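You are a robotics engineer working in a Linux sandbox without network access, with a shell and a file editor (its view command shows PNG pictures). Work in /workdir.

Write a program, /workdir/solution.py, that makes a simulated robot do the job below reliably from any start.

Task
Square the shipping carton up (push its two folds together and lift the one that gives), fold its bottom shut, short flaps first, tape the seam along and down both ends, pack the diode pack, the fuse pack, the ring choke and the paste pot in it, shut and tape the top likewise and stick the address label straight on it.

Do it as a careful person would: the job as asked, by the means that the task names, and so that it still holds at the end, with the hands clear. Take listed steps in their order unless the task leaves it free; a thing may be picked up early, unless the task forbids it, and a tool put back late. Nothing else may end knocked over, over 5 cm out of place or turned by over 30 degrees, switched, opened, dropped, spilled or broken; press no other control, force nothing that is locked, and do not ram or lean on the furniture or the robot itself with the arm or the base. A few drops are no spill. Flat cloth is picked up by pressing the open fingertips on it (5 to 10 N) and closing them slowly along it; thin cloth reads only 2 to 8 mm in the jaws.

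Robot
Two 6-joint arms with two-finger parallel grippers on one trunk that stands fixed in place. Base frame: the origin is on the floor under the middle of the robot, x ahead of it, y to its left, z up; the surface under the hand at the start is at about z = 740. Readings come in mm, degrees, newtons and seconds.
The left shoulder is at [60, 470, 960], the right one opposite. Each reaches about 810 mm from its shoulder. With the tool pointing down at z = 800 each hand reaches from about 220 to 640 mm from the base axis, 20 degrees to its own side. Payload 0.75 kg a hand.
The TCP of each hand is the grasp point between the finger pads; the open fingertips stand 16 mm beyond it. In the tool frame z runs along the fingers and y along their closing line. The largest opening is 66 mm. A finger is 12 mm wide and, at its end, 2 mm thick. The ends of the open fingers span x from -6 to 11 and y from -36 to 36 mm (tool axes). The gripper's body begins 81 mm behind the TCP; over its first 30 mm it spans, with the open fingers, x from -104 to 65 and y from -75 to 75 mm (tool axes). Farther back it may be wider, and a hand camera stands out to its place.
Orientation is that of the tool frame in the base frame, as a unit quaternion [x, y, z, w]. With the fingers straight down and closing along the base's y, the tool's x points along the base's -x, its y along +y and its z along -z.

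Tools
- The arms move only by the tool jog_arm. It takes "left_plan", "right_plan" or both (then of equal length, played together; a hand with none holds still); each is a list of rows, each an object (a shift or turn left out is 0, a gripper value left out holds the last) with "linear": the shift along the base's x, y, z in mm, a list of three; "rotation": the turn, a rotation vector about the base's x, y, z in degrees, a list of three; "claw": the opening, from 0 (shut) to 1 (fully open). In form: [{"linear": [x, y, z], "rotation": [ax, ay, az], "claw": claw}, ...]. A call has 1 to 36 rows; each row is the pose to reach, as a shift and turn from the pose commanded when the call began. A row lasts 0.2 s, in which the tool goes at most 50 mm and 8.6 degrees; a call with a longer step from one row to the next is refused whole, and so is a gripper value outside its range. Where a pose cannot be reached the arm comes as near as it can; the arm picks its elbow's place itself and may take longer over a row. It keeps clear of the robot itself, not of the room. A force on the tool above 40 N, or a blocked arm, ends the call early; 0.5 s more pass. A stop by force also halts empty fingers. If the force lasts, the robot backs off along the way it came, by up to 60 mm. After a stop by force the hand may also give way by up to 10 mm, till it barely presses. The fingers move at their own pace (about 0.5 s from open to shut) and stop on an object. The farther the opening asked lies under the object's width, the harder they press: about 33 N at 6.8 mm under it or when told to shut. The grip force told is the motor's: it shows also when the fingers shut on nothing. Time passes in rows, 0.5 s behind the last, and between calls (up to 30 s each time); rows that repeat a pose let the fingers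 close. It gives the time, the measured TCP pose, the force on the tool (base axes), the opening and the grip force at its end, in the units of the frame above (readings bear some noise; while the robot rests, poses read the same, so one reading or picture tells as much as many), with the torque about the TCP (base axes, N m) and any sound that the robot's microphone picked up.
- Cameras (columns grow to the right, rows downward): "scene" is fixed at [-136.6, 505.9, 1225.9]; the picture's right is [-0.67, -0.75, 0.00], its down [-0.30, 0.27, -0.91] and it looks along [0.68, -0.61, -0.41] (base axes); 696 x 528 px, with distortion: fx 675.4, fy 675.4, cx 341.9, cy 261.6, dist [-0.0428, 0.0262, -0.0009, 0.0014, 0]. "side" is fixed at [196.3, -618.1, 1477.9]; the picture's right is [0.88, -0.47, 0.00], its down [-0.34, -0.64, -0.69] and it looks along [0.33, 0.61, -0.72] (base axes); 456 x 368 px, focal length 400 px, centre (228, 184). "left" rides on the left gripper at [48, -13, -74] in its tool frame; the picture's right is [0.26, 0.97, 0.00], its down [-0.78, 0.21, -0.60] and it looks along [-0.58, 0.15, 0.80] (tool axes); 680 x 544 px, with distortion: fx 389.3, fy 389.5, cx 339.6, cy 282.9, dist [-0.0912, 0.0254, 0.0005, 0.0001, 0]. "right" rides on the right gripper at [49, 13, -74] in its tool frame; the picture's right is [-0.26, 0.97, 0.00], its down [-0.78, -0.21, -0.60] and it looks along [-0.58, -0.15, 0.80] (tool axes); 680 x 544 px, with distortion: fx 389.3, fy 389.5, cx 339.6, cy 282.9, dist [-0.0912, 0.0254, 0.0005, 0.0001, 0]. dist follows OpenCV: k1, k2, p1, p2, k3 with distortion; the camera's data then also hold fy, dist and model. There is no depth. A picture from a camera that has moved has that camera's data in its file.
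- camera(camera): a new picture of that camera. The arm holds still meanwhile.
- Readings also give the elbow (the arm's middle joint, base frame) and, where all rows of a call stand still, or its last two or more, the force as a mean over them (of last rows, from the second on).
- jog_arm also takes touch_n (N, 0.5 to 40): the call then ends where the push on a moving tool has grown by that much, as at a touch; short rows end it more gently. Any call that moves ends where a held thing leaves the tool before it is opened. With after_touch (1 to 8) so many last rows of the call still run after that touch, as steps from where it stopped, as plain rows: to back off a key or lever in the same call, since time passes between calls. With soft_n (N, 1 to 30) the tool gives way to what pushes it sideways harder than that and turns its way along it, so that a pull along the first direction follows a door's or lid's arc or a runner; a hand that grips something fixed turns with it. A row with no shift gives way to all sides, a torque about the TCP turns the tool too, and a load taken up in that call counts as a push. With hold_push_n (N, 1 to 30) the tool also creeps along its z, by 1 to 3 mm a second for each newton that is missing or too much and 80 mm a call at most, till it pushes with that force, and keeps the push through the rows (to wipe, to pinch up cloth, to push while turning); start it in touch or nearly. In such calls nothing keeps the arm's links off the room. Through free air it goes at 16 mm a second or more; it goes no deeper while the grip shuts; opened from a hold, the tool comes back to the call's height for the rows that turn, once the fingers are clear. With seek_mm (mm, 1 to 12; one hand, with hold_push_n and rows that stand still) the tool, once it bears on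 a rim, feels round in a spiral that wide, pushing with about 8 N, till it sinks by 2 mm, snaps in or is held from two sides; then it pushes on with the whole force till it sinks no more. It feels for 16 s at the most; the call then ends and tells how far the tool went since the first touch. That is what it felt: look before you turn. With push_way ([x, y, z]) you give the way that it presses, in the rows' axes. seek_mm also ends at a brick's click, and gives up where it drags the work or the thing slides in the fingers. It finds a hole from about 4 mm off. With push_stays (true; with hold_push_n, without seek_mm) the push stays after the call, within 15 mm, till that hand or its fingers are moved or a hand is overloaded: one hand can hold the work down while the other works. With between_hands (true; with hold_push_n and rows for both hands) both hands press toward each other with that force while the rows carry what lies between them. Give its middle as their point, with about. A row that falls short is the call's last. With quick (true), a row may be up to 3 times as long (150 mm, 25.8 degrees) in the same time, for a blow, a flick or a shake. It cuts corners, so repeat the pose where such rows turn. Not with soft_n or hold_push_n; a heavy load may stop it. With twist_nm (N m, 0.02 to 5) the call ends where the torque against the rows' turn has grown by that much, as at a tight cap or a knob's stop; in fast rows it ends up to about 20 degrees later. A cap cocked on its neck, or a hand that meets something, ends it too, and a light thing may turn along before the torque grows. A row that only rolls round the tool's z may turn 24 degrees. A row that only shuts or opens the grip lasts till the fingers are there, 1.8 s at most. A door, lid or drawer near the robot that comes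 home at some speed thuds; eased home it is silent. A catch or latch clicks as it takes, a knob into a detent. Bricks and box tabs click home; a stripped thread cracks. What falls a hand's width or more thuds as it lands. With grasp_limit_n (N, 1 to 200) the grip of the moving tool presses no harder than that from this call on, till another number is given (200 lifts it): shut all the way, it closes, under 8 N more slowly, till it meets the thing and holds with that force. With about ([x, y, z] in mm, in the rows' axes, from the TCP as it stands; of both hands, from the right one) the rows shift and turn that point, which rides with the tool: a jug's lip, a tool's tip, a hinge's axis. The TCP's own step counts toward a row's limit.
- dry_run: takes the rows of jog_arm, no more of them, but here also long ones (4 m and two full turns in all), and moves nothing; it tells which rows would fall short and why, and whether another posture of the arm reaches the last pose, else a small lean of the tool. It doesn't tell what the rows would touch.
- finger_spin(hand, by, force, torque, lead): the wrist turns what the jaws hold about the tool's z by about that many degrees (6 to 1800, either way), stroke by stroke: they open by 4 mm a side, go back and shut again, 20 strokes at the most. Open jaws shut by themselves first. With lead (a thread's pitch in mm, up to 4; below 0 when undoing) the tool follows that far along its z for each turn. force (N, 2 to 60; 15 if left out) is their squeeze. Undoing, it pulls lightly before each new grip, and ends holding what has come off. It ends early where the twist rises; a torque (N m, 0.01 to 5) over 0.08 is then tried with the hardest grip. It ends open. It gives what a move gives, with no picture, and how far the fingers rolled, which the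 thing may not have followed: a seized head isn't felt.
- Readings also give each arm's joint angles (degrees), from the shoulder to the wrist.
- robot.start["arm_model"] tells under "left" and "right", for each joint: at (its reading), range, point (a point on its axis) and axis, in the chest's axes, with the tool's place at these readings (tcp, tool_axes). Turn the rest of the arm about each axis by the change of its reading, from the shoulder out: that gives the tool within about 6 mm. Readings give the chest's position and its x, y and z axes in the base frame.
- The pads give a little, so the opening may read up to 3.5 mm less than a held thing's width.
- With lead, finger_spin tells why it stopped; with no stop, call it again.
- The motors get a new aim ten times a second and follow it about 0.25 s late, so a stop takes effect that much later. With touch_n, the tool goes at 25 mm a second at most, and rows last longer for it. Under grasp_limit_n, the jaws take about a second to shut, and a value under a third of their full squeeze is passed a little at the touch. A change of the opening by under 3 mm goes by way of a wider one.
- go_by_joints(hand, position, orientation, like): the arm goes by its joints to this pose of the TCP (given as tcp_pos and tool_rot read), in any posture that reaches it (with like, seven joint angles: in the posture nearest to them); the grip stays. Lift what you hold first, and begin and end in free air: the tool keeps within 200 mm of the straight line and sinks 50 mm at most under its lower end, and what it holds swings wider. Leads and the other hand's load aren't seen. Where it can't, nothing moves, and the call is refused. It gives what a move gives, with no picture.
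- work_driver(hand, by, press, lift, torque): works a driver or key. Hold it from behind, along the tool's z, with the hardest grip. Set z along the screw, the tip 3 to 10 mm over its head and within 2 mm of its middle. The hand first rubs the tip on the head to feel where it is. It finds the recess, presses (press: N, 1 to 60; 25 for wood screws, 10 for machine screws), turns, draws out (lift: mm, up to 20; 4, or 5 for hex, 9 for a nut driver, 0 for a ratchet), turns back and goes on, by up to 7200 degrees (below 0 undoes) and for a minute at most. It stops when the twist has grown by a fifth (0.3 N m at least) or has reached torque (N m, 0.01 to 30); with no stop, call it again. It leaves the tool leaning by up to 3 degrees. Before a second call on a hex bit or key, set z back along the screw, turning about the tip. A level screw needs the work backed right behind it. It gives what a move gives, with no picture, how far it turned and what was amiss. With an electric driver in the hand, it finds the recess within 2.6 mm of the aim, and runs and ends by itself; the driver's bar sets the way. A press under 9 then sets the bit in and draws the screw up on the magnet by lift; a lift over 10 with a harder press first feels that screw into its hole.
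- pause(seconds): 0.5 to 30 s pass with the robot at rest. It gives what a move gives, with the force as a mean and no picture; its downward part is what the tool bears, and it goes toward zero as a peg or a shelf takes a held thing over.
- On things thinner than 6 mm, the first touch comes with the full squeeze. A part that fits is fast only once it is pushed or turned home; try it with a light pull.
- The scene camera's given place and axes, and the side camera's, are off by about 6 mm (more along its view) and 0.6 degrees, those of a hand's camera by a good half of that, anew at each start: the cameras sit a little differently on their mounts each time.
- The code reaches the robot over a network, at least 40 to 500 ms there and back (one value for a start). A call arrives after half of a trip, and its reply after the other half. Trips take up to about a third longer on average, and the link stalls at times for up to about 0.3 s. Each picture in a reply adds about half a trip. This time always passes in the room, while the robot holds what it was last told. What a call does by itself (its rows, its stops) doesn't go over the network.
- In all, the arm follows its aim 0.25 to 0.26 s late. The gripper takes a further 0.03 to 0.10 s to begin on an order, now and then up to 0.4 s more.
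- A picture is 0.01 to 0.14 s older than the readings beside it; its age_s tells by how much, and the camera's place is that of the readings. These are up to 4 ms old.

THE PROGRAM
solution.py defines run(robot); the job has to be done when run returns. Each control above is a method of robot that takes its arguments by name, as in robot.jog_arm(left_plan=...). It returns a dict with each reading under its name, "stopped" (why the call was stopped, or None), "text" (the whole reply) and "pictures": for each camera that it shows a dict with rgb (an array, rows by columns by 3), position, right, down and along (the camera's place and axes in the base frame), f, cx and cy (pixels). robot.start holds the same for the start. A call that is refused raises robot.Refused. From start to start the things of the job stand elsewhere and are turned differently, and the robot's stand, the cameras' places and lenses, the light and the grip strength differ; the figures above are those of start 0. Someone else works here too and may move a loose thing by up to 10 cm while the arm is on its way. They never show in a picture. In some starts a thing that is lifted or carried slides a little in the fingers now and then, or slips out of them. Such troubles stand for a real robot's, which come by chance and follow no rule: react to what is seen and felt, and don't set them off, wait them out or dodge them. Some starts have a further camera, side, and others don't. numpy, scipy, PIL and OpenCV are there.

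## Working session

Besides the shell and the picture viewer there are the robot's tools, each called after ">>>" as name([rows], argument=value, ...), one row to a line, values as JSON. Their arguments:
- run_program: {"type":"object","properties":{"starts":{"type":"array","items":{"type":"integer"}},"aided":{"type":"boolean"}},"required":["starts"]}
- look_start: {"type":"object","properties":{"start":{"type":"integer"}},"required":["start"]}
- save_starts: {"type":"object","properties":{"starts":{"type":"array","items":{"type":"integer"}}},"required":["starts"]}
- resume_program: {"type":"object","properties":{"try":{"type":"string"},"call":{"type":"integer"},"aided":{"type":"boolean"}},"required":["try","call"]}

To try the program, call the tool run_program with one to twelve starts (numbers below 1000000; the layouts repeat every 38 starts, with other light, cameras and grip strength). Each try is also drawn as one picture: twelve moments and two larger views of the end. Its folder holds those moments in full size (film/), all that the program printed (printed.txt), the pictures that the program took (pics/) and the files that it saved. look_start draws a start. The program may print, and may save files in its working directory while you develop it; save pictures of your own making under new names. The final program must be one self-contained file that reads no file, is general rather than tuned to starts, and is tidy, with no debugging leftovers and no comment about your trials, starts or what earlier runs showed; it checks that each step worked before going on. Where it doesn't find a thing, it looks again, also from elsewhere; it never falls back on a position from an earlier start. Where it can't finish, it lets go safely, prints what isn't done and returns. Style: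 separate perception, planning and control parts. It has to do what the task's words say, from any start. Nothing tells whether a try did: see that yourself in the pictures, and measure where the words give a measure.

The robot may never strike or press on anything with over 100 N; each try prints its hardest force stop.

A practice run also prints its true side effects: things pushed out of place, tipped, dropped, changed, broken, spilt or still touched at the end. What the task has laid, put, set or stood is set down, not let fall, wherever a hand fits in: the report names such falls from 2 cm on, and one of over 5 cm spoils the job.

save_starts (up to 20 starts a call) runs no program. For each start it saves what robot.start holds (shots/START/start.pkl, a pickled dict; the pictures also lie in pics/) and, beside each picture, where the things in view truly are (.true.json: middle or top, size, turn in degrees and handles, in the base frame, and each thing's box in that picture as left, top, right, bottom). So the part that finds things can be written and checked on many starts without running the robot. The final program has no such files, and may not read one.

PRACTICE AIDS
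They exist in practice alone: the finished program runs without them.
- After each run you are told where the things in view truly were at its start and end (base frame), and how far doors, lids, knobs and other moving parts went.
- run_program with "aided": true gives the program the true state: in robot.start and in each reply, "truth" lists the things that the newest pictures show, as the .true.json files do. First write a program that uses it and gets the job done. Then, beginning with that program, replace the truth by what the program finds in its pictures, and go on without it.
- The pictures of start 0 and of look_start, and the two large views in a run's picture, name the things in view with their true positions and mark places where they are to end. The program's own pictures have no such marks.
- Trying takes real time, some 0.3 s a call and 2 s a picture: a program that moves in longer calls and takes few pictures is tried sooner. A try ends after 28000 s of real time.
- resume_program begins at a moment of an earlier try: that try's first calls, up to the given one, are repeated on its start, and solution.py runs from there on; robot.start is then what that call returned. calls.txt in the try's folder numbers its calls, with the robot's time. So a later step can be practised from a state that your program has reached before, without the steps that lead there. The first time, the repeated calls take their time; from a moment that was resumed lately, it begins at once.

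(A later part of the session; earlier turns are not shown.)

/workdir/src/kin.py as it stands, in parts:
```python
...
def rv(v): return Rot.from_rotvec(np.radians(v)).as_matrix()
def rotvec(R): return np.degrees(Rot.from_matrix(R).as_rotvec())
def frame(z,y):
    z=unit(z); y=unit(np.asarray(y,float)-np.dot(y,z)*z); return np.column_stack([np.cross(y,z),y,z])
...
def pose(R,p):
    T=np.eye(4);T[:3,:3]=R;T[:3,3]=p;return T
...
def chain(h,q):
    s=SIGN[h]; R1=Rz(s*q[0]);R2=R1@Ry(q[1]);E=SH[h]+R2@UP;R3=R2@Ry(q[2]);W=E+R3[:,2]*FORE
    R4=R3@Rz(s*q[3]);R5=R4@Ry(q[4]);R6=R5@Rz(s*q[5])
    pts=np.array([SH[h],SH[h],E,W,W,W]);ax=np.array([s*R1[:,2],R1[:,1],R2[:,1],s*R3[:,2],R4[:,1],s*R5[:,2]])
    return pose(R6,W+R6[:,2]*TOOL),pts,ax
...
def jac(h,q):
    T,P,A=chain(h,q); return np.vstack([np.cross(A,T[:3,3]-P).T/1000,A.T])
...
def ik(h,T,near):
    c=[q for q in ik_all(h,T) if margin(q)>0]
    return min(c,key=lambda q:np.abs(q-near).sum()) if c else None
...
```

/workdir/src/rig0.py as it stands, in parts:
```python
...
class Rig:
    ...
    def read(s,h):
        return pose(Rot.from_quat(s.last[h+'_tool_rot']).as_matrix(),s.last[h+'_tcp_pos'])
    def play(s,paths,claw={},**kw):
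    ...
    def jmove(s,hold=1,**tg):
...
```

View /workdir/tmp/a.png

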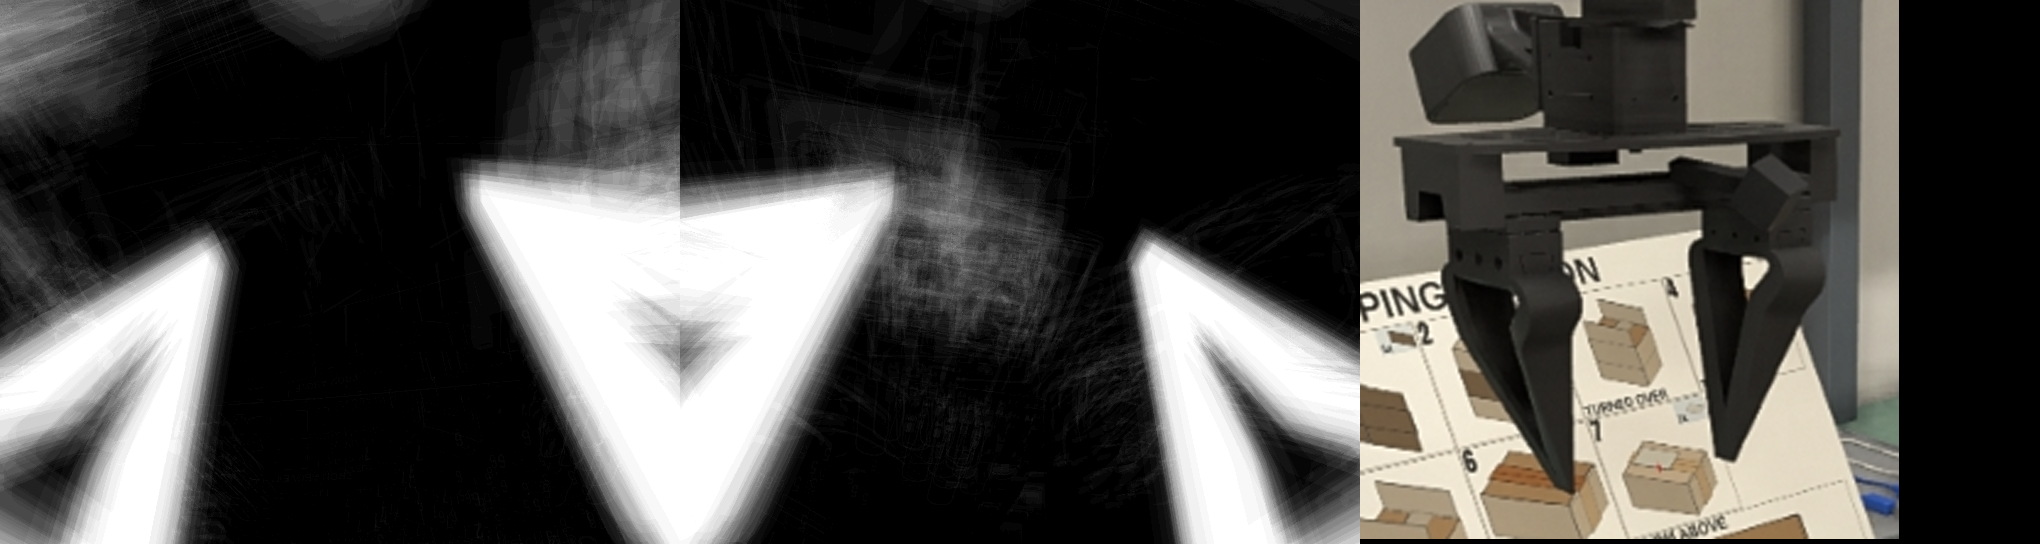

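```bash
cd /workdir; cat > g4.py <<'E'
from g1 import *
np.set_printoptions(precision=2)
L=pickle.load(open('runs/004_start0/log.pkl','rb'))
for h in('right','left'):
  E=[];TA=[];DQ=[];prev=None
  for e in L:
    if e['kind']!='move':continue
    r=e['rep'];q=np.delete(r[h+'_joint angles'],2);qc=ik(h,e['cmd'][h],q)
    tau=jac(h,q).T@np.r_[r[h+'_ft_force'],r[h+'_moment']]
    if prev is not None and np.abs(qc-prev).max()>1:
        E.append(qc-q);TA.append(tau);DQ.append(qc-prev)
        if len(E)<12 and h=='right':print(np.sign(qc-prev).astype(int),qc-q,tau,(e['cmd'][h]-fk(h,q))[:3,3])
    prev=qc
  E,TA,DQ=map(np.array,(E,TA,DQ))
  for j in range(6):
    A=np.c_[E[:,j],np.ones(len(E))];c=np.linalg.lstsq(A,TA[:,j],rcond=None)[0]
    A2=np.c_[np.sign(DQ[:,j]),np.ones(len(E))];c2=np.linalg.lstsq(A2,E[:,j],rcond=None)[0]
    print(h,j,'K Nm/deg',c,np.std(A@c-TA[:,j]).round(3),'lag',c2,np.std(A2@c2-E[:,j]).round(2))
E
python3 g4.py
```

```text
[-1  1  1  1  1 -1] [ 0.55  0.72  0.25 -0.56 -1.27 -0.07] [-0.05 -0.44 -0.73  0.15 -0.29  0.04] [ 1.61  0.7  -6.93]
[ 1 -1 -1 -1 -1  1] [ 0.16 -0.45 -0.37 -0.51  0.18  0.76] [-0.13  2.25  1.67  0.21  0.05 -0.03] [0.57 0.75 6.43]
[-1  1  1 -1 -1  1] [ 0.36  1.25 -0.47  0.11  1.94  0.6 ] [ 0.06 -1.52 -0.94 -0.1   0.52  0.06] [ 2.56 -0.14 -3.84]
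[-1 -1 -1  1  1 -1] [ 0.42 -1.61  1.29 -1.82 -2.52  1.94] [ 0.08  1.68 -0.12 -0.05 -0.5  -0.03] [ 1.61  0.84 11.18]
[-1 -1  1  1  1  1] [-0.09 -0.32 -0.14 -0.45 -0.03 -0.71] [-1.05  1.39 -0.98  0.36 -1.45 -0.01] [-0.1  -0.98  1.56]
[ 1 -1 -1 -1 -1  1] [ 0.45 -0.41 -0.97 -0.84 -0.45  0.54] [-0.22  1.9   1.14 -0.16  0.21  0.05] [4.05 3.6  8.79]
[ 1  1 -1 -1  1 -1] [ 0.59  1.18 -0.45 -2.02  0.22  2.45] [-0.9  -0.79  0.9   0.14  0.96  0.04] [ 1.7   3.82 -3.61]
[-1 -1  1  1 -1  1] [-0.55 -0.83 -0.53  1.38 -0.41 -1.12] [ 0.9   1.28 -1.63 -0.11 -1.22  0.04] [2.88 0.3  9.31]
[ 1  1 -1 -1  1 -1] [ 0.03  1.22 -2.52  0.41  1.15 -0.94] [-2.14  0.41  2.88  0.55  2.42  0.09] [2.78 3.63 1.27]
[ 1 -1  1 -1 -1  1] [ 0.35 -0.1  -0.26 -0.02  0.14  0.56] [ 1.38  1.65 -1.2  -0.35 -1.18  0.02] [-1.82  2.68  2.43]
[-1 -1 -1  1  1 -1] [-0.28  0.04 -1.14 -0.02  0.86  0.62] [ 0.28  2.    1.22  0.49 -0.6  -0.06] [3.97 0.34 6.42]
right 0 K Nm/deg [ 0.03 -0.19] 0.778 lag [-0.01  0.3 ] 0.4
right 1 K Nm/deg [-0.71  0.77] 0.905 lag [0.67 0.04] 0.55
right 2 K Nm/deg [-0.8   0.08] 1.797 lag [ 0.39 -0.12] 0.89
right 3 K Nm/deg [-0.04  0.01] 0.349 lag [ 0.1  -0.27] 0.93
right 4 K Nm/deg [ 0.19 -0.08] 1.348 lag [-0.16 -0.45] 1.27
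right 5 K Nm/deg [-0. -0.] 0.046 lag [-0.21  0.12] 0.94
left 0 K Nm/deg [-1.19  0.23] 0.998 lag [-0.06  0.2 ] 0.28
left 1 K Nm/deg [-0.82  0.02] 0.916 lag [ 0.69 -0.28] 0.4
left 2 K Nm/deg [-1.87 -0.63] 1.541 lag [ 0.6  -0.29] 0.58
left 3 K Nm/deg [0.04 0.1 ] 0.307 lag [ 0.39 -1.07] 1.3
left 4 K Nm/deg [0.74 0.21] 1.399 lag [ 0.12 -0.16] 0.82
left 5 K Nm/deg [ 0.   -0.01] 0.058 lag [0.36 0.92] 1.45
```

```bash
cd /workdir; cat > solution.py <<'E'
import sys; sys.path.insert(0,'/workdir/src')
from rig0 import *
def run(robot):
    g=Rig(robot);h='right';np.set_printoptions(precision=2)
    def rep(tag):
        q=g.q(h);m=g.read(h);print(tag,'t',g.last['t'],'e',(m-g.cmd[h])[:3,3],rotvec(m[:3,:3]@g.cmd[h][:3,:3].T).round(1),'dq',g.qc[h]-q,'tau',jac(h,q).T@np.r_[g.last[h+'_ft_force'],g.last[h+'_moment']])
    def sh(d,n=2,hold=0):
        c=g.cmd[h];g.play({h:[pose(c[:3,:3],c[:3,3]+np.array(d)*min(1,k/n)) for k in range(1,n+hold+1)]});rep(str(d))
    g.jmove(left=pose(frame([0,0,-1],[0,1,0]),[350,450,1020]),right=pose(frame([.3,.3,-1],[-1,1,0]),[430,-150,900]));rep('go')
    g.last=robot.pause(seconds=1);rep('p')
    g.last=robot.pause(seconds=3);rep('p')
    sh([0,0,0])
    for d in([50,0,0],[-50,0,0],[0,50,0],[0,-50,0],[0,0,-50],[0,0,50]): sh(d,2,2)
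    sh([0,0,-50],10,0)
    for k in range(6): sh([0,0,2],1)
    for k in range(5): sh([3,0,0],1)
    for k in range(3):
        sh((g.cmd[h]-g.read(h))[:3,3]*0,1)
    for a in (3,-3,10,-10):
        c=g.cmd[h];g.play({h:[pose(rv([0,a*k/2,0])@c[:3,:3],c[:3,3]) for k in (1,2,2)]});rep('rot%d'%a)
    c=g.cmd[h];r=robot.jog_arm(right_plan=[dict(linear=[0,0,-10*k]) for k in range(1,15)],touch_n=8);print(r['text']);g.last=r;rep('touch')
    g.last=robot.jog_arm(right_plan=[dict(linear=[0,0,0])]*3);rep('0')
    g.last=robot.jog_arm(right_plan=[dict(linear=[0,0,30])]*3);rep('up30')
    print(robot.dry_run(right_plan=[dict(linear=[0,0,900])]))
E
```

```text
(no output)
```

>>> run_program(starts=[0])

```text
start 0: the program ran to its end; ended at 45 s after 33 calls; force stops 0; side effects: none; picture: runs/005_start0/film.png
truly, at the start (base frame, mm): shipping carton middle [476.0, -103.0, 742.0], turned -80.0 degrees; diode pack middle [593.0, 246.0, 759.0], turned -83.0 degrees; shipping carton inside top [437.0, -110.0, 813.0], turned -80.0 degrees; fuse pack middle [604.0, 150.0, 760.0], turned -83.0 degrees; ring choke middle [517.0, 240.0, 756.0], turned -83.0 degrees; paste pot middle [528.0, 146.0, 760.0], turned -83.0 degrees; address label middle [344.0, 214.0, 815.0], turned -93.0 degrees; label feeder middle [370.0, 213.0, 777.0], turned -93.0 degrees; shipping carton left bottom flap middle [395.0, -87.0, 748.0], turned to 0.0 degrees (shut 90.0, open 0.0); shipping carton front bottom flap middle [396.0, -117.0, 742.0], turned to 0.0 degrees (shut 90.0, open 0.0); shipping carton left wall middle [471.0, -74.0, 748.0], turned to 2.0 degrees (shut 90.0, open 0.0); shipping carton back bottom flap middle [419.0, -255.0, 751.0], turned to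 0.0 degrees (shut 90.0, open 0.0); goods tray middle [560.0, 200.0, 746.0], turned -83.0 degrees; shipping carton left top flap middle [548.0, -61.0, 748.0], turned to 0.0 degrees (shut 90.0, open 0.0); shipping carton right bottom flap middle [428.0, -284.0, 744.0], turned to -0.0 degrees (shut 90.0, open 0.0); shipping carton back wall middle [499.0, -241.0, 751.0], turned to 178.0 degrees (shut 90.0, open 0.0)
truly, at the end (base frame, mm): shipping carton middle [477.0, -103.0, 742.0], turned -80.0 degrees; diode pack middle [593.0, 246.0, 759.0], turned -83.0 degrees; shipping carton inside top [438.0, -109.0, 813.0], turned -80.0 degrees; fuse pack middle [604.0, 150.0, 760.0], turned -83.0 degrees; ring choke middle [517.0, 240.0, 756.0], turned -83.0 degrees; paste pot middle [528.0, 146.0, 760.0], turned -83.0 degrees; address label middle [344.0, 214.0, 815.0], turned -93.0 degrees; shipping carton front bottom flap middle [397.0, -116.0, 742.0], turned to 0.1 degrees (shut 90.0, open 0.0); shipping carton left bottom flap middle [396.0, -86.0, 748.0], turned to 0.0 degrees (shut 90.0, open 0.0); shipping carton left wall middle [472.0, -73.0, 748.0], turned to 2.0 degrees (shut 90.0, open 0.0); shipping carton back bottom flap middle [420.0, -254.0, 751.0], turned to 0.0 degrees (shut 90.0, open 0.0); shipping carton back wall middle [500.0, -241.0, 751.0], turned to 178.0 degrees (shut 90.0, open 0.0); shipping carton right bottom flap middle [429.0, -283.0, 744.0], turned to -0.0 degrees (shut 90.0, open 0.0); shipping carton front top flap middle [557.0, -89.0, 742.0], turned to 0.0 degrees (shut 90.0, open 0.0); shipping carton left top flap middle [548.0, -60.0, 748.0], turned to 0.0 degrees (shut 90.0, open 0.0); shipping carton back top flap middle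 [581.0, -227.0, 751.0], turned to 0.0 degrees (shut 90.0, open 0.0)
truly, parts that move: shipping carton left bottom flap turns from 90 (shut) to 0 (open) degrees: 0 at the start, 0 to 0 on the way, 0 at the end; shipping carton front bottom flap turns from 90 (shut) to 0 (open) degrees: 0 at the start, 0 to 0.1 on the way, 0.1 at the end; shipping carton left wall turns from 90 (shut) to 0 (open) degrees: 2 at the start, 2 to 2 on the way, 2 at the end; shipping carton back bottom flap turns from 90 (shut) to 0 (open) degrees: 0 at the start, 0 to 0 on the way, 0 at the end; shipping carton left top flap turns from 90 (shut) to 0 (open) degrees: 0 at the start, 0 to 0 on the way, 0 at the end; shipping carton right bottom flap turns from 90 (shut) to 0 (open) degrees: -0 at the start, -0 to -0 on the way, -0 at the end; shipping carton back wall turns from 90 (shut) to 0 (open) degrees: 178 at the start, 178 to 178 on the way, 178 at the end; shipping carton front top flap turns from 90 (shut) to 0 (open) degrees: 0 at the start, 0 to 0 on the way, 0 at the end
5  0.56  2.84 -0.03  1.37 -0.09]
[ 0.  0. -0.] t 31.3 e [-4.4 -2.7  1.3] [0.5 1.1 0.3] dq [ 0.46  0.77 -0.83 -2.2  -0.53  2.18] tau [ 0.44  0.1   2.32 -0.03  1.17 -0.07]
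[ 0.  0. -0.] t 32.1 e [-4.4 -2.8  1.4] [0.5 1.1 0.3] dq [ 0.46  0.77 -0.83 -2.2  -0.53  2.18] tau [ 0.22  0.48  2.4  -0.05  1.15 -0.03]
rot3 t 33.4 e [-4.6 -2.8  1.6] [0.5 0.8 0.7] dq [ 0.35  0.8  -0.91 -1.83 -0.47  2.12] tau [ 0.2   0.18  2.58 -0.13  1.33 -0.03]
rot-3 t 34.6 e [-2.8 -2.8 -2.7] [0.3 1.3 0.6] dq [ 0.66 -0.13 -0.23 -2.6  -0.83  2.88] tau [-0.42 -0.31 -2.17  0.04 -1.05  0.03]
rot10 t 35.9 e [-4.6 -3.1  2.6] [0.5 1.1 0.2] dq [ 0.44  0.77 -0.83 -1.24 -0.82  1.08] tau [ 0.16  0.58  2.75 -0.29  1.42 -0.05]
rot-10 t 37.1 e [-3.8 -2.6 -6.6] [0.1 2.  0.4] dq [ 0.56 -0.53 -0.13 -2.7  -1.13  2.68] tau [-0.09  1.05 -2.87  0.18 -1.76  0.1 ]
t: 42.2
left_tcp_pos: [351.7, 448.3, 1018.7]
left_tool_rot: [0.0, 1.0, -0.006, -0.004]
left_ft_force: [0.5, 0.6, -1.0]
left_moment: [-0.08, -0.16, -0.01]
left_finger_gap: 65.9
left_grip_force: 0.1
left_joint angles: [3.8, -11.7, 0.0, 110.8, 0.8, 81.3, 3.6]
left_elbow: [57.1, 468.8, 1269.3]
right_tcp_pos: [444.0, -150.7, 768.2]
right_tool_rot: [-0.38, 0.902, 0.088, 0.183]
right_ft_force: [-2.0, -1.5, 1.4]
right_moment: [-0.01, -0.42, -0.03]
right_finger_gap: 66.2
right_grip_force: 0.1
right_joint angles: [38.1, 34.5, 0.0, 103.1, 12.2, 19.7, -18.3]
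right_elbow: [231.1, -333.5, 1172.8]
right joints allow a turn about the tool's z of: [190.0, -160.0]
chest position: [-0.2, 0.2, 960.2]
chest axes: [[1.0, 0.0, 0.0001], [0.0, 1.0, 0.0], [-0.0001, 0.0, 1.0]]
stopped in row 11 (right hand): the force on the tool changed by as much as was asked; the commanded pose now lies on the row's line, as far along as the tool got
touch t 42.2 e [ -1.   -0.7 -93.8] [1.1 0.5 0.9] dq [  0.66 -11.23  -2.73  -7.8   13.87   8.88] tau [ 0.03 -0.55  0.29 -0.17 -0.01 -0.1 ]
0 t 43.4 e [ -1.   -0.6 -93.6] [1.1 0.5 0.9] dq [  0.66 -11.23  -2.73  -7.8   13.77   8.88] tau [ 0.53 -0.88 -0.02 -0.08 -0.05 -0.1 ]
up30 t 44.7 e [ -3.7  -2.5 -69.6] [0.6 1.3 0.9] dq [ 0.66 -7.83 -2.73 -6.1   9.57  6.88] tau [-0.03  1.78 -0.73  0.06 -0.89  0.04]
{'stopped': None, 'text': 'right hand would fall short: row 1 (row 1: the arm is stretched; short by 493.0 mm and 0.0 degrees; no clear posture reaches the last pose from here)', 'right hand would fall short': 'row 1 (row 1: the arm is stretched; short by 493.0 mm and 0.0 degrees; no clear posture reaches the last pose from here)', 'pictures': {}}
```

```bash
cd /workdir; head -24 runs/005_start0/printed.txt
```

```text
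go t 2.5 e [-0.1 -3.2 -5.8] [-0.1  2.   0.1] dq [ 0.87 -0.87  0.5  -2.11 -1.4   2.04] tau [ 0.02  0.86 -2.67  0.01 -1.7  -0.03]
p t 4.1 e [-0.2 -3.3 -5.6] [-0.1  2.   0.1] dq [ 0.87 -0.87  0.5  -2.11 -1.4   2.04] tau [-0.07  1.   -2.32 -0.01 -1.54 -0.01]
p t 7.8 e [-0.5 -3.2 -5.1] [-0.1  1.9  0.1] dq [ 0.87 -0.77  0.4  -2.11 -1.4   2.04] tau [-0.34  0.7  -2.16 -0.14 -1.4  -0.07]
[0, 0, 0] t 8.8 e [-0.5 -3.2 -5. ] [-0.1  1.9  0.1] dq [ 0.87 -0.67  0.4  -2.11 -1.3   2.04] tau [ 0.04  0.68 -1.97 -0.01 -1.28 -0.03]
[50, 0, 0] t 10.3 e [ 0.2 -3.4  2.4] [0.6 1.1 0.1] dq [ 0.88  0.17  0.32 -1.93 -1.3   1.78] tau [ 0.21  0.46  3.11 -0.15  1.71 -0.06]
[-50, 0, 0] t 11.8 e [-0.3 -2.  -6.7] [-0.1  1.9  0.3] dq [ 0.77 -1.07  0.6  -2.31 -1.3   2.34] tau [-0.25  0.58 -2.66  0.08 -1.65  0.06]
[0, 50, 0] t 13.2 e [-2.2 -5.9  0.9] [0.5 1.1 0.3] dq [ 0.8  0.8 -1.1 -2.1 -0.2  2.3] tau [-0.24  0.37  2.82 -0.02  1.54  0.04]
[0, -50, 0] t 14.7 e [-3.  -2.8 -5.9] [-0.2  1.9  0.3] dq [ 0.57 -0.57 -0.   -1.91 -1.1   1.84] tau [-0.06  0.86 -2.57 -0.06 -1.62 -0.04]
[0, 0, -50] t 16.1 e [-0.9 -1.1  7.3] [0.8 0.7 0.2] dq [ 0.57  0.89  0.08 -2.19 -1.34  2.27] tau [-0.04 -1.81 -1.35 -0.08 -0.2  -0.08]
[0, 0, 50] t 17.6 e [ -5.8  -4.4 -10.4] [-0.4  2.2  0.5] dq [ 0.57 -0.57 -0.9  -2.21 -0.6   2.24] tau [-0.22  2.77  1.48 -0.04 -0.04  0.05]
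[0, 0, -50] t 20.2 e [-1.5 -1.9  4.9] [0.7 0.7 0.1] dq [ 0.57  0.79 -0.22 -2.29 -0.84  2.27] tau [-0.41 -2.13 -1.64 -0.15 -0.31 -0.08]
[0, 0, 2] t 21.1 e [-1.9 -2.   2.5] [0.6 0.8 0.2] dq [ 0.57  0.57 -0.41 -2.33 -0.62  2.41] tau [ 0.13 -0.31  0.79 -0.05  0.31 -0.05]
[0, 0, 2] t 21.9 e [-2.6 -2.3 -0. ] [0.5 1.1 0.3] dq [ 0.57  0.35 -0.5  -2.36 -0.5   2.46] tau [0.38 0.22 0.52 0.08 0.07 0.01]
[0, 0, 2] t 22.8 e [-3.2 -3.  -2.3] [0.3 1.2 0.3] dq [ 0.57  0.13 -0.5  -2.4  -0.48  2.5 ] tau [0.08 0.26 0.52 0.03 0.06 0.02]
[0, 0, 2] t 23.6 e [-4.3 -3.8 -5. ] [0.1 1.7 0.3] dq [ 0.57 -0.09 -0.6  -2.43 -0.57  2.43] tau [-0.67  1.95  1.52 -0.13  0.22  0.04]
[0, 0, 2] t 24.5 e [-4.8 -4.2 -7.1] [-0.   1.7  0.3] dq [ 0.57 -0.31 -0.71 -2.36 -0.45  2.37] tau [-0.43  1.87  1.2  -0.08  0.07  0.03]
[0, 0, 2] t 25.3 e [-5.1 -4.3 -8.8] [-0.2  1.9  0.1] dq [ 0.57 -0.52 -0.71 -2.4  -0.52  2.31] tau [0.04 2.13 1.49 0.03 0.21 0.04]
[3, 0, 0] t 26.2 e [-6.  -3.4 -6.3] [-0.   1.6  0.4] dq [ 0.4  -0.17 -0.91 -2.23 -0.47  2.13] tau [ 0.37  1.83  1.97 -0.13  0.55 -0.1 ]
[3, 0, 0] t 27.0 e [-5.1 -3.  -2.7] [0.2 1.4 0.4] dq [ 0.34  0.19 -0.71 -2.16 -0.62  2.16] tau [ 0.25  1.04  1.75 -0.06  0.59 -0.04]
[3, 0, 0] t 27.9 e [-4.8 -3.7 -0.8] [0.3 1.1 0.4] dq [ 0.48  0.55 -0.91 -2.2  -0.46  2.39] tau [ 0.39  0.87  2.72 -0.08  1.21 -0.06]
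[3, 0, 0] t 28.7 e [-5.1 -3.6  1.3] [0.5 1.  0.4] dq [ 0.52  0.91 -1.02 -2.25 -0.49  2.34] tau [ 0.32  0.35  2.81 -0.11  1.39 -0.07]
[3, 0, 0] t 29.6 e [-4.9 -3.1  1.3] [0.5 1.  0.4] dq [ 0.46  0.87 -0.93 -2.2  -0.53  2.18] tau [ 0.1   0.27  2.71 -0.14  1.37 -0.06]
[ 0.  0. -0.] t 30.4 e [-4.5 -2.8  1.3] [0.5 1.1 0.3] dq [ 0.46  0.77 -0.83 -2.2  -0.53  2.18] tau [ 0.75  0.56  2.84 -0.03  1.37 -0.09]
[ 0.  0. -0.] t 31.3 e [-4.4 -2.7  1.3] [0.5 1.1 0.3] dq [ 0.46  0.77 -0.83 -2.2  -0.53  2.18] tau [ 0.44  0.1   2.32 -0.03  1.17 -0.07]
```

```bash
cd /workdir; cat > g4.py <<'E'
from g1 import *
from scipy.optimize import least_squares
np.set_printoptions(precision=2)
def grav(h,q):
    T,P,A=chain(h,q)
    pts=[(P[1]+P[2])/2,(P[2]+P[3])/2,P[3]+T[:3,2]*70];m=[.8,.9,.8];first=[2,3,6]
    t=np.zeros(6)
    for p,mm,n in zip(pts,m,first):
        for j in range(n): t[j]+=A[j]@np.cross(p-P[j],[0,0,-9.81*mm])/1000
    return t
L=pickle.load(open('runs/004_start0/log.pkl','rb'))
for h in('right','left'):
  D=[];prev=None
  for e in L:
    if e['kind']!='move':continue
    r=e['rep'];q=np.delete(r[h+'_joint angles'],2);qc=ik(h,e['cmd'][h],q)
    if prev is not None and np.abs(qc-prev).max()>1: D.append((e['cmd'][h],q,np.clip((qc-prev)/2,-1,1),grav(h,q)))
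    prev=qc
  def f(x):
    o=[]
    for T,q,s,g in D:
        qc=ik(h,pose(rv(x[:3])@T[:3,:3],T[:3,3]+x[3:6]),q)
        o.append(qc-q-s*(x[6:12]+x[12:18]*abs(g))+x[18:24]*g-x[24:30])
    return np.r_[np.ravel(o),x*.01,x[24:]*.2]
  r=least_squares(f,np.zeros(30),loss='soft_l1',f_scale=.2);x=r.x;e=r.fun[:6*len(D)].reshape(-1,6)
  print(h,'bias',x[:6],'d',x[6:12],'dg',x[12:18],'sag',x[18:24],'qb',x[24:],e.std(0),np.median(abs(e),0))
  print(e[:8],np.array([d[3] for d in D]).mean(0))
E
python3 g4.py
```

```text
right bias [ 0.99 -0.82  0.05  0.79 -1.19 13.36] d [ 0.08  0.16  0.17 -0.05  0.59  0.04] dg [-0.    0.08  0.04  0.13 -3.07  0.  ] sag [-0.    0.12  0.22  0.54  2.67 -0.  ] qb [-0.08 -0.55 -0.02  0.08  0.   -0.21] [0.38 0.37 0.61 0.95 0.72 0.86] [0.22 0.17 0.33 0.57 0.56 0.4 ]
[[ 0.02  0.12 -0.45 -0.16  0.09  0.14]
 [-0.14 -0.1   0.06  0.45  1.03 -0.32]
 [ 0.25  0.15  0.17  0.01  0.07  0.68]
 [ 0.22 -0.56  1.86 -1.01 -1.31  1.48]
 [-0.31  0.4  -0.44 -0.38  0.63  0.22]
 [ 0.03  0.18 -0.31 -0.52  0.86  0.33]
 [ 0.45  0.04  1.06 -2.02 -0.36  2.52]
 [-0.6  -0.29 -0.1   1.81  0.15 -1.52]] [ 0.    6.09  3.4  -0.02 -0.06 -0.  ]
left bias [-1.35  1.14  1.16  3.14  2.81  4.31] d [ 0.07  0.21 -1.34  0.28  0.28  0.17] dg [ 0.    0.07  0.5  -1.72 -0.93 -0.  ] sag [-0.    0.03  0.19  2.01 -0.49  0.  ] qb [-0.63 -0.37  0.09  0.49  0.11  0.87] [0.25 0.32 0.45 0.77 0.54 0.91] [0.13 0.13 0.24 0.42 0.37 0.55]
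[[-0.2  -0.   -0.22 -0.93  0.54  0.67]
 [-0.11 -0.53  0.89 -0.73  0.11 -1.16]
 [ 0.22 -0.08 -0.23 -0.46  0.32  0.6 ]
 [ 0.03 -0.38  0.31 -0.41 -0.05 -0.05]
 [ 0.24  0.01  0.1  -0.61 -1.12  1.24]
 [ 0.13  0.01 -0.23  2.2  -0.08 -1.54]
 [-0.22 -0.06  0.61 -0.09 -0.37  0.55]
 [-0.25  0.1  -0.22  2.36 -0.53 -2.12]] [ 0.    6.28  3.57 -0.09  0.04  0.  ]
```

```bash
cd /workdir; python3 - <<'E'
s=open('g4.py').read()
s=s.replace("qc=ik(h,pose(rv(x[:3])@T[:3,:3],T[:3,3]+x[3:6]),q)","qc=ik(h,pose(rv(x[:3])@T[:3,:3],T[:3,3]+x[3:6]),q)").replace("x[24:]*.2","x[24:]*.002")
open('g5.py','w').write(s)
s=open('g4.py').read()
s=s.replace("qc=ik(h,pose(rv(x[:3])@T[:3,:3],T[:3,3]+x[3:6]),q)","qc=ik(h,pose(rv(x[:3])@T[:3,:3]@rv(x[30:33]),T[:3,3]+x[3:6]+T[:3,:3]@x[33:36]),q)").replace("x[24:]*.2","x[24:]*.002").replace('zeros(30)','zeros(36)').replace("print(e[:8],","print(")
open('g6.py','w').write(s)
E
python3 g5.py | grep bias; python3 g6.py; python3 - <<'E'
import sys; sys.path.insert(0,'/workdir/src')
from kin import *
np.set_printoptions(precision=2)
L=pickle.load(open('/workdir/runs/004_start0/log.pkl','rb'))
k=0
for e in L:
    if e['kind']!='move':continue
    r=e['rep'];h='right';m=pose(Rot.from_quat(r[h+'_tool_rot']).as_matrix(),r[h+'_tcp_pos']);k+=1
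    if k<36: print(r['t'],(m-e['cmd'][h])[:3,3],rotvec(m[:3,:3]@e['cmd'][h][:3,:3].T),r[h+'_ft_force'],r[h+'_joint angles'])
E
```

```text
right bias [ 0.99 -0.82  0.04  0.78 -1.22 13.38] d [ 0.08  0.14  0.17 -0.05  0.59  0.04] dg [-0.    0.08  0.04  0.13 -3.07  0.  ] sag [-0.    0.12  0.22  0.54  2.67  0.  ] qb [-0.09 -0.59 -0.03  0.08  0.01 -0.21] [0.38 0.37 0.61 0.95 0.72 0.86] [0.22 0.16 0.33 0.57 0.56 0.4 ]
left bias [-1.37  1.13  1.17  3.23  2.78  4.44] d [ 0.07  0.21 -1.37  0.27  0.27  0.17] dg [-0.    0.07  0.51 -1.7  -0.92  0.  ] sag [-0.    0.03  0.22  2.03 -0.47  0.  ] qb [-0.64 -0.39  0.19  0.51  0.11  0.88] [0.26 0.32 0.46 0.77 0.55 0.91] [0.13 0.13 0.25 0.42 0.38 0.54]
right bias [-0.2   0.08 -0.02 -0.21 -1.69  7.04] d [ 0.17  0.43 -0.18  0.17  0.37  0.  ] dg [ 0.    0.05  0.14 -0.04 -0.96 -0.  ] sag [ 0.    0.16  0.18  0.69  0.15 -0.  ] qb [-0.12  0.18  0.31 -0.13 -0.11 -0.05 -1.03 -0.52  0.06 -0.13 -0.26 -0.04] [0.19 0.17 0.26 0.2  0.24 0.27] [0.15 0.13 0.15 0.12 0.13 0.22]
[ 0.    6.09  3.4  -0.02 -0.06 -0.  ]
left bias [ 0.31 -0.16  0.33  0.67  5.13  4.87] d [-0.03  0.26 -2.01  0.17 -0.02  0.12] dg [-0.    0.06  0.67 -0.65  0.74  0.  ] sag [-0.    0.03  0.02  1.48  0.68 -0.  ] qb [-0.37 -0.61 -0.2  -0.33 -0.07  0.03  1.02 -0.7   0.   -3.   -1.42  1.87] [0.22 0.27 0.35 0.37 0.27 0.48] [0.14 0.09 0.16 0.18 0.13 0.32]
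[ 0.    6.28  3.57 -0.09  0.04  0.  ]
3.3 [0.2 0.2 3. ] [ 0.57  0.8  -0.11] [8.2, 1.2, 2.1] [3.6, -11.9, 0.0, 110.1, 0.6, 82.5, 3.5]
6.5 [-1.86 -0.43  6.51] [ 0.7   0.11 -0.3 ] [1.2, 0.5, 1.3] [-2.2, -2.0, 0.0, 116.6, 34.7, 84.0, -37.3]
11.1 [-0.92 -0.63 -6.24] [-0.54  0.65  0.3 ] [1.6, 0.4, -5.5] [47.4, -5.5, 0.0, 114.9, -38.7, 35.9, 90.4]
14.6 [-2.71  0.68  3.87] [0.2  0.81 1.17] [-0.8, 0.0, 2.8] [44.9, 18.7, 0.0, 118.6, -119.8, 29.8, 97.8]
19.3 [ -1.33  -1.08 -11.25] [-0.89  3.06  0.44] [4.7, 2.8, -2.3] [30.7, 18.4, 0.0, 82.2, -8.2, 52.8, -62.0]
24.4 [ 0.34  0.76 -1.66] [ 0.46  1.06 -0.54] [7.1, 0.6, -3.1] [-1.4, 11.9, 0.0, 114.6, 76.3, 73.1, -20.6]
27.5 [-3.98 -3.44 -8.42] [-0.25  1.65 -0.2 ] [1.4, 0.2, -3.6] [29.2, 9.6, 0.0, 101.9, 25.7, 49.5, 23.7]
31.8 [-2.04 -3.48  3.65] [0.25 1.53 0.26] [-2.7, -4.5, 2.3] [53.5, 27.5, 0.0, 94.6, -49.8, 57.9, 11.5]
36.5 [-2.85 -0.33 -9.76] [-1.42  0.11  0.08] [5.8, 7.6, -2.4] [49.9, 17.7, 0.0, 98.7, -45.2, 39.4, 123.9]
38.8 [-2.62 -3.67 -1.68] [0.17 0.08 0.24] [-7.3, -12.2, 0.2] [56.6, 45.0, 0.0, 61.5, -49.6, 61.2, 109.0]
41.5 [ 1.74 -2.73 -2.84] [-0.89  0.05  0.09] [1.3, 8.2, -4.3] [75.0, 16.8, 0.0, 117.8, -87.3, 49.7, 149.4]
44.2 [-4.   -0.34 -6.45] [-0.88  0.72  1.31] [0.3, 0.3, -4.9] [63.3, 15.2, 0.0, 106.6, -63.5, 60.9, 96.7]
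49.1 [-1.66 -2.8  -9.5 ] [-0.47  1.72 -0.86] [3.6, -0.3, -4.7] [1.1, 11.6, 0.0, 94.0, 55.0, 67.1, 46.1]
53.9 [-1.65 -1.67 -3.18] [ 0.68  1.96 -0.63] [-3.0, -1.3, -4.3] [16.3, 11.8, 0.0, 82.1, -1.0, 88.5, -28.3]
58.0 [-6.33 -3.66 -0.17] [-0.57 -0.04  0.15] [-6.1, -6.0, 1.0] [49.1, 28.7, 0.0, 82.2, -39.3, 42.7, 93.1]
61.1 [-3.17  0.17 -8.67] [-0.67  0.7   0.9 ] [5.6, 7.1, -5.1] [47.8, 21.9, 0.0, 113.0, -114.7, 33.0, 147.6]
66.6 [ 0.74 -0.85 -0.41] [0.24 1.29 0.27] [1.3, 1.4, -4.4] [41.4, -15.7, 0.0, 111.8, -24.5, 85.0, -11.1]
71.2 [-2.77 -0.68  6.61] [0.84 0.9  1.07] [0.8, 0.7, 3.8] [17.2, 16.8, 0.0, 115.5, 67.8, 37.4, -87.6]
73.7 [-2.59  1.39 -8.73] [0.79 2.14 0.87] [5.3, -0.4, -4.8] [-0.7, 10.3, 0.0, 116.2, 72.6, 36.9, -97.0]
76.2 [ 1.07 -0.33  3.75] [0.88 1.54 0.22] [7.3, 0.5, -1.2] [3.4, -10.3, 0.0, 117.3, 29.4, 68.2, -70.9]
79.5 [-3.97 -1.11  4.07] [0.62 0.64 0.11] [-8.1, 1.5, 0.0] [-5.3, 13.7, 0.0, 114.5, 54.1, 74.2, -40.7]
81.8 [-1.99 -3.73 -3.52] [1.15 2.06 0.02] [1.5, -0.5, -5.5] [-6.1, 11.9, 0.0, 95.3, 52.5, 74.6, -33.9]
85.3 [ 0.33 -2.07 -2.44] [0.46 2.55 0.97] [10.6, 0.7, -0.4] [5.8, 4.3, 0.0, 109.2, 49.2, 54.3, -105.9]
88.4 [-1.15 -2.64  1.13] [ 1.    1.16 -0.03] [-10.6, -2.5, -5.3] [8.2, 17.1, 0.0, 69.6, 19.7, 87.7, -37.2]
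94.5 [ 0.33 -1.78  0.89] [-0.77  0.88 -1.12] [6.0, 0.4, -3.2] [18.8, -7.8, 0.0, 147.3, 138.6, 37.7, 9.5]
101.9 [-0.75 -2.6   0.48] [0.52 1.73 0.24] [-8.5, -8.4, -4.9] [42.3, 21.8, 0.0, 67.3, -32.9, 80.1, -13.8]
105.0 [-0.03  0.89 -4.43] [0.34 1.69 0.69] [9.4, 4.0, 1.0] [19.7, 1.2, 0.0, 101.4, 23.1, 45.8, -26.1]
107.7 [2.4 0.5 2. ] [0.92 0.34 0.34] [7.7, 0.2, 1.3] [3.4, -11.8, 0.0, 110.2, 0.9, 81.8, 3.0]
111.6 [1.9 0.3 1.8] [0.8  0.34 0.34] [6.9, 1.0, -0.5] [3.4, -11.8, 0.0, 110.3, 0.9, 81.8, 3.0]
114.2 [1.6 0.2 1.7] [0.8  0.34 0.34] [5.6, -0.4, 0.2] [3.4, -11.9, 0.0, 110.4, 0.8, 81.9, 3.0]
117.3 [1.1 0.1 1.5] [0.8  0.34 0.34] [5.5, 0.4, 0.0] [3.4, -11.9, 0.0, 110.4, 0.8, 81.9, 3.0]
120.8 [0.9 0.1 1.6] [0.8  0.34 0.34] [2.4, 0.2, 0.3] [3.4, -11.9, 0.0, 110.5, 0.8, 81.9, 3.0]
123.9 [0.7 0.  1.6] [0.8  0.34 0.34] [4.6, 0.4, 0.1] [3.4, -12.0, 0.0, 110.5, 0.8, 81.9, 3.0]
127.4 [ 0.5 -0.2  2. ] [0.8  0.34 0.23] [3.7, 0.9, -0.2] [3.4, -12.0, 0.0, 110.5, 0.8, 81.9, 3.0]
131.4 [ 0.4 -0.2  2.1] [0.8  0.34 0.23] [3.3, -0.2, -0.6] [3.4, -12.0, 0.0, 110.5, 0.8, 82.0, 3.0]
```

```bash
cd /workdir; cat > g5.py <<'E'
from g1 import *
from scipy.optimize import least_squares
np.set_printoptions(precision=2)
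def grav(h,q):
    T,P,A=chain(h,q)
    pts=[(P[1]+P[2])/2,(P[2]+P[3])/2,P[3]+T[:3,2]*70];m=[.8,.9,.8];first=[2,3,6]
    t=np.zeros(6)
    for p,mm,n in zip(pts,m,first):
        for j in range(n): t[j]+=A[j]@np.cross(p-P[j],[0,0,-9.81*mm])/1000
    return t
L=pickle.load(open('runs/004_start0/log.pkl','rb'))
S=pickle.load(open('shots/0/start.pkl','rb'))
for h in('right','left'):
  D=[];prev=None
  print('expected tool bias',rotvec(Rot.from_quat(S[h+'_tool_rot']).as_matrix().T@frame([0,0,-1],[0,1,0])))
  for e in L:
    if e['kind']!='move':continue
    r=e['rep'];q=np.delete(r[h+'_joint angles'],2);qc=ik(h,e['cmd'][h],q)
    if prev is not None and np.abs(qc-prev).max()>1: D.append((e['cmd'][h],q,np.clip((qc-prev)/2,-1,1),grav(h,q)))
    prev=qc
  def f(x):
    o=[]
    for T,q,s,g in D:
        qc=ik(h,pose(T[:3,:3]@rv(x[:3]),T[:3,3]+x[3:6]),q)
        o.append(qc-q-s*(x[6:12]+x[12:18]*abs(g))+x[18:24]*g)
    return np.r_[np.ravel(o),x*.01,x[12:]*.5]
  r=least_squares(f,np.zeros(24),loss='soft_l1',f_scale=.2);x=r.x;e=r.fun[:6*len(D)].reshape(-1,6)
  print(h,'bias',x[:6],'d',x[6:12],'dg',x[12:18],'sag',x[18:24],e.std(0),np.median(abs(e),0))
  for d,ee in list(zip(D,e))[:8]: print(ee,d[2],d[3])
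for s in range(6):
  S=pickle.load(open(f'shots/{s}/start.pkl','rb'));print(S['left_tool_rot'],S['right_tool_rot'],S['left_joint angles'],S['right_joint angles'])
E
python3 g5.py
```

```text
expected tool bias [-0.69 -0.34  0.23]
right bias [-1.05 -0.49  0.09 -0.15 -0.74  8.38] d [ 0.16  0.32 -0.17  0.14  0.31  0.  ] dg [ 0.    0.06  0.14  0.08 -0.43 -0.  ] sag [0.   0.14 0.12 0.73 0.12 0.  ] [0.19 0.18 0.28 0.22 0.25 0.26] [0.16 0.12 0.16 0.09 0.17 0.22]
[-0.    0.18 -0.29 -0.12  0.11  0.03] [-1.    1.    1.    1.    0.78 -1.  ] [ 0.    4.22  3.21 -0.28 -0.18 -0.  ]
[-0.16 -0.25  0.41 -0.03  0.12  0.19] [ 1. -1. -1. -1. -1.  1.] [ 0.    4.43  3.81  0.19  0.22 -0.  ]
[-0.12 -0.24 -0.13  0.34  0.01 -0.19] [-1.  1.  1. -1. -1.  1.] [ 0.    6.06  2.92  0.16 -0.36 -0.  ]
[ 0.12  0.13  0.2  -0.2  -0.17  0.32] [-1. -1. -1.  1.  1. -1.] [0.   6.98 3.86 0.06 0.24 0.  ]
[-0.19  0.1   0.2  -0.08  0.05 -0.23] [-1. -1.  1.  1.  1.  1.] [ 0.    5.49  3.01 -0.41 -0.28 -0.  ]
[-0.02  0.06 -0.05 -0.03 -0.11  0.14] [ 1. -1. -1. -1. -1.  1.] [ 0.    5.86  3.62 -0.17  0.15 -0.  ]
[ 0.01  0.05  0.14  0.05 -0.15  0.4 ] [ 1.  1. -1. -1.  1. -1.] [ 0.    7.15  3.2   0.3  -0.09  0.  ]
[-0.26 -0.18 -0.09  0.35 -0.19 -0.42] [-1. -1.  1.  1. -1.  1.] [0.   6.61 3.57 0.22 0.11 0.  ]
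expected tool bias [ 0.69 -0.46 -0.23]
left bias [ 0.82 -0.48  0.01 -0.36  0.06  5.16] d [ 0.    0.85 -1.01  0.09  0.15  0.17] dg [-0.   -0.01  0.4  -0.23  0.1  -0.  ] sag [-0.    0.12  0.1   0.89  0.35  0.  ] [0.22 0.32 0.4  0.44 0.29 0.56] [0.08 0.17 0.21 0.22 0.19 0.36]
[-0.12 -0.23 -0.49 -0.86  0.25  0.64] [ 1.  1.  1.  1. -1. -1.] [ 0.    5.44  3.5  -0.22 -0.05 -0.  ]
[-0.08 -0.72  0.53 -0.17  0.12 -0.53] [-1.  1. -1. -1.  1. -1.] [ 0.    6.64  3.39 -0.39 -0.14 -0.  ]
[ 0.09 -0.14 -0.16 -0.01  0.19 -0.01] [ 1.  1.  1.  1. -1.  1.] [ 0.    7.49  3.28 -0.32 -0.28  0.  ]
[-0.04  0.01  0.03 -0.19  0.12 -0.34] [ 1.  1. -1. -1.  1.  1.] [ 0.    9.22  3.94 -0.13  0.25 -0.  ]
[ 0.25  0.18  0.06 -0.45 -0.74  0.56] [ 1. -1.  1. -1. -1.  1.] [0.   4.41 3.85 0.02 0.4  0.  ]
[ 0.3  -0.39  0.07 -0.08  0.05  0.2 ] [ 1.  1.  1. -1.  1.  1.] [ 0.    4.08  3.35  0.21 -0.09  0.  ]
[-0.16 -0.07  0.58 -0.24 -0.4   0.42] [-1. -1. -1.  1.  1. -1.] [0.   4.48 3.9  0.13 0.25 0.  ]
[-0.04  0.28 -0.5   0.18 -0.06 -0.52] [ 1.  1. -1. -1. -1.  1.] [0.   6.83 3.87 0.1  0.34 0.  ]
[0.002, 1.0, 0.006, -0.004] [-0.002, 1.0, -0.006, -0.003] [50.0, 5.3, 0.0, 83.5, 0.0, 92.1, 49.8] [61.4, 22.1, 0.0, 58.5, 0.0, 100.2, 61.2]
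[0.001, 1.0, 0.003, -0.007] [-0.002, 1.0, -0.007, -0.003] [14.3, 5.1, 0.0, 85.5, 0.0, 90.3, 14.2] [62.3, 28.3, 0.0, 51.4, 0.0, 101.2, 62.0]
[0.002, 1.0, 0.005, -0.005] [-0.003, 1.0, -0.007, -0.004] [39.4, 2.5, 0.0, 93.1, 0.0, 85.3, 39.2] [55.2, 31.9, 0.0, 52.0, 0.1, 97.1, 54.8]
[0.002, 1.0, 0.006, -0.006] [-0.002, 1.0, -0.005, -0.006] [50.6, 9.2, 0.0, 75.6, 0.1, 96.3, 50.3] [42.2, 13.7, 0.0, 85.3, 0.1, 81.9, 41.9]
[0.001, 1.0, 0.005, -0.006] [-0.002, 1.0, -0.007, -0.003] [40.4, 7.8, 0.0, 95.1, 0.1, 77.9, 40.3] [60.0, 10.6, 0.0, 73.0, 0.0, 97.2, 59.7]
[-0.001, 1.0, -0.01, -0.011] [-0.002, 1.0, -0.006, -0.004] [-41.6, 2.0, 0.0, 94.4, 0.0, 85.3, -41.5] [60.1, 11.2, 0.0, 74.7, 0.1, 94.9, 59.8]
```

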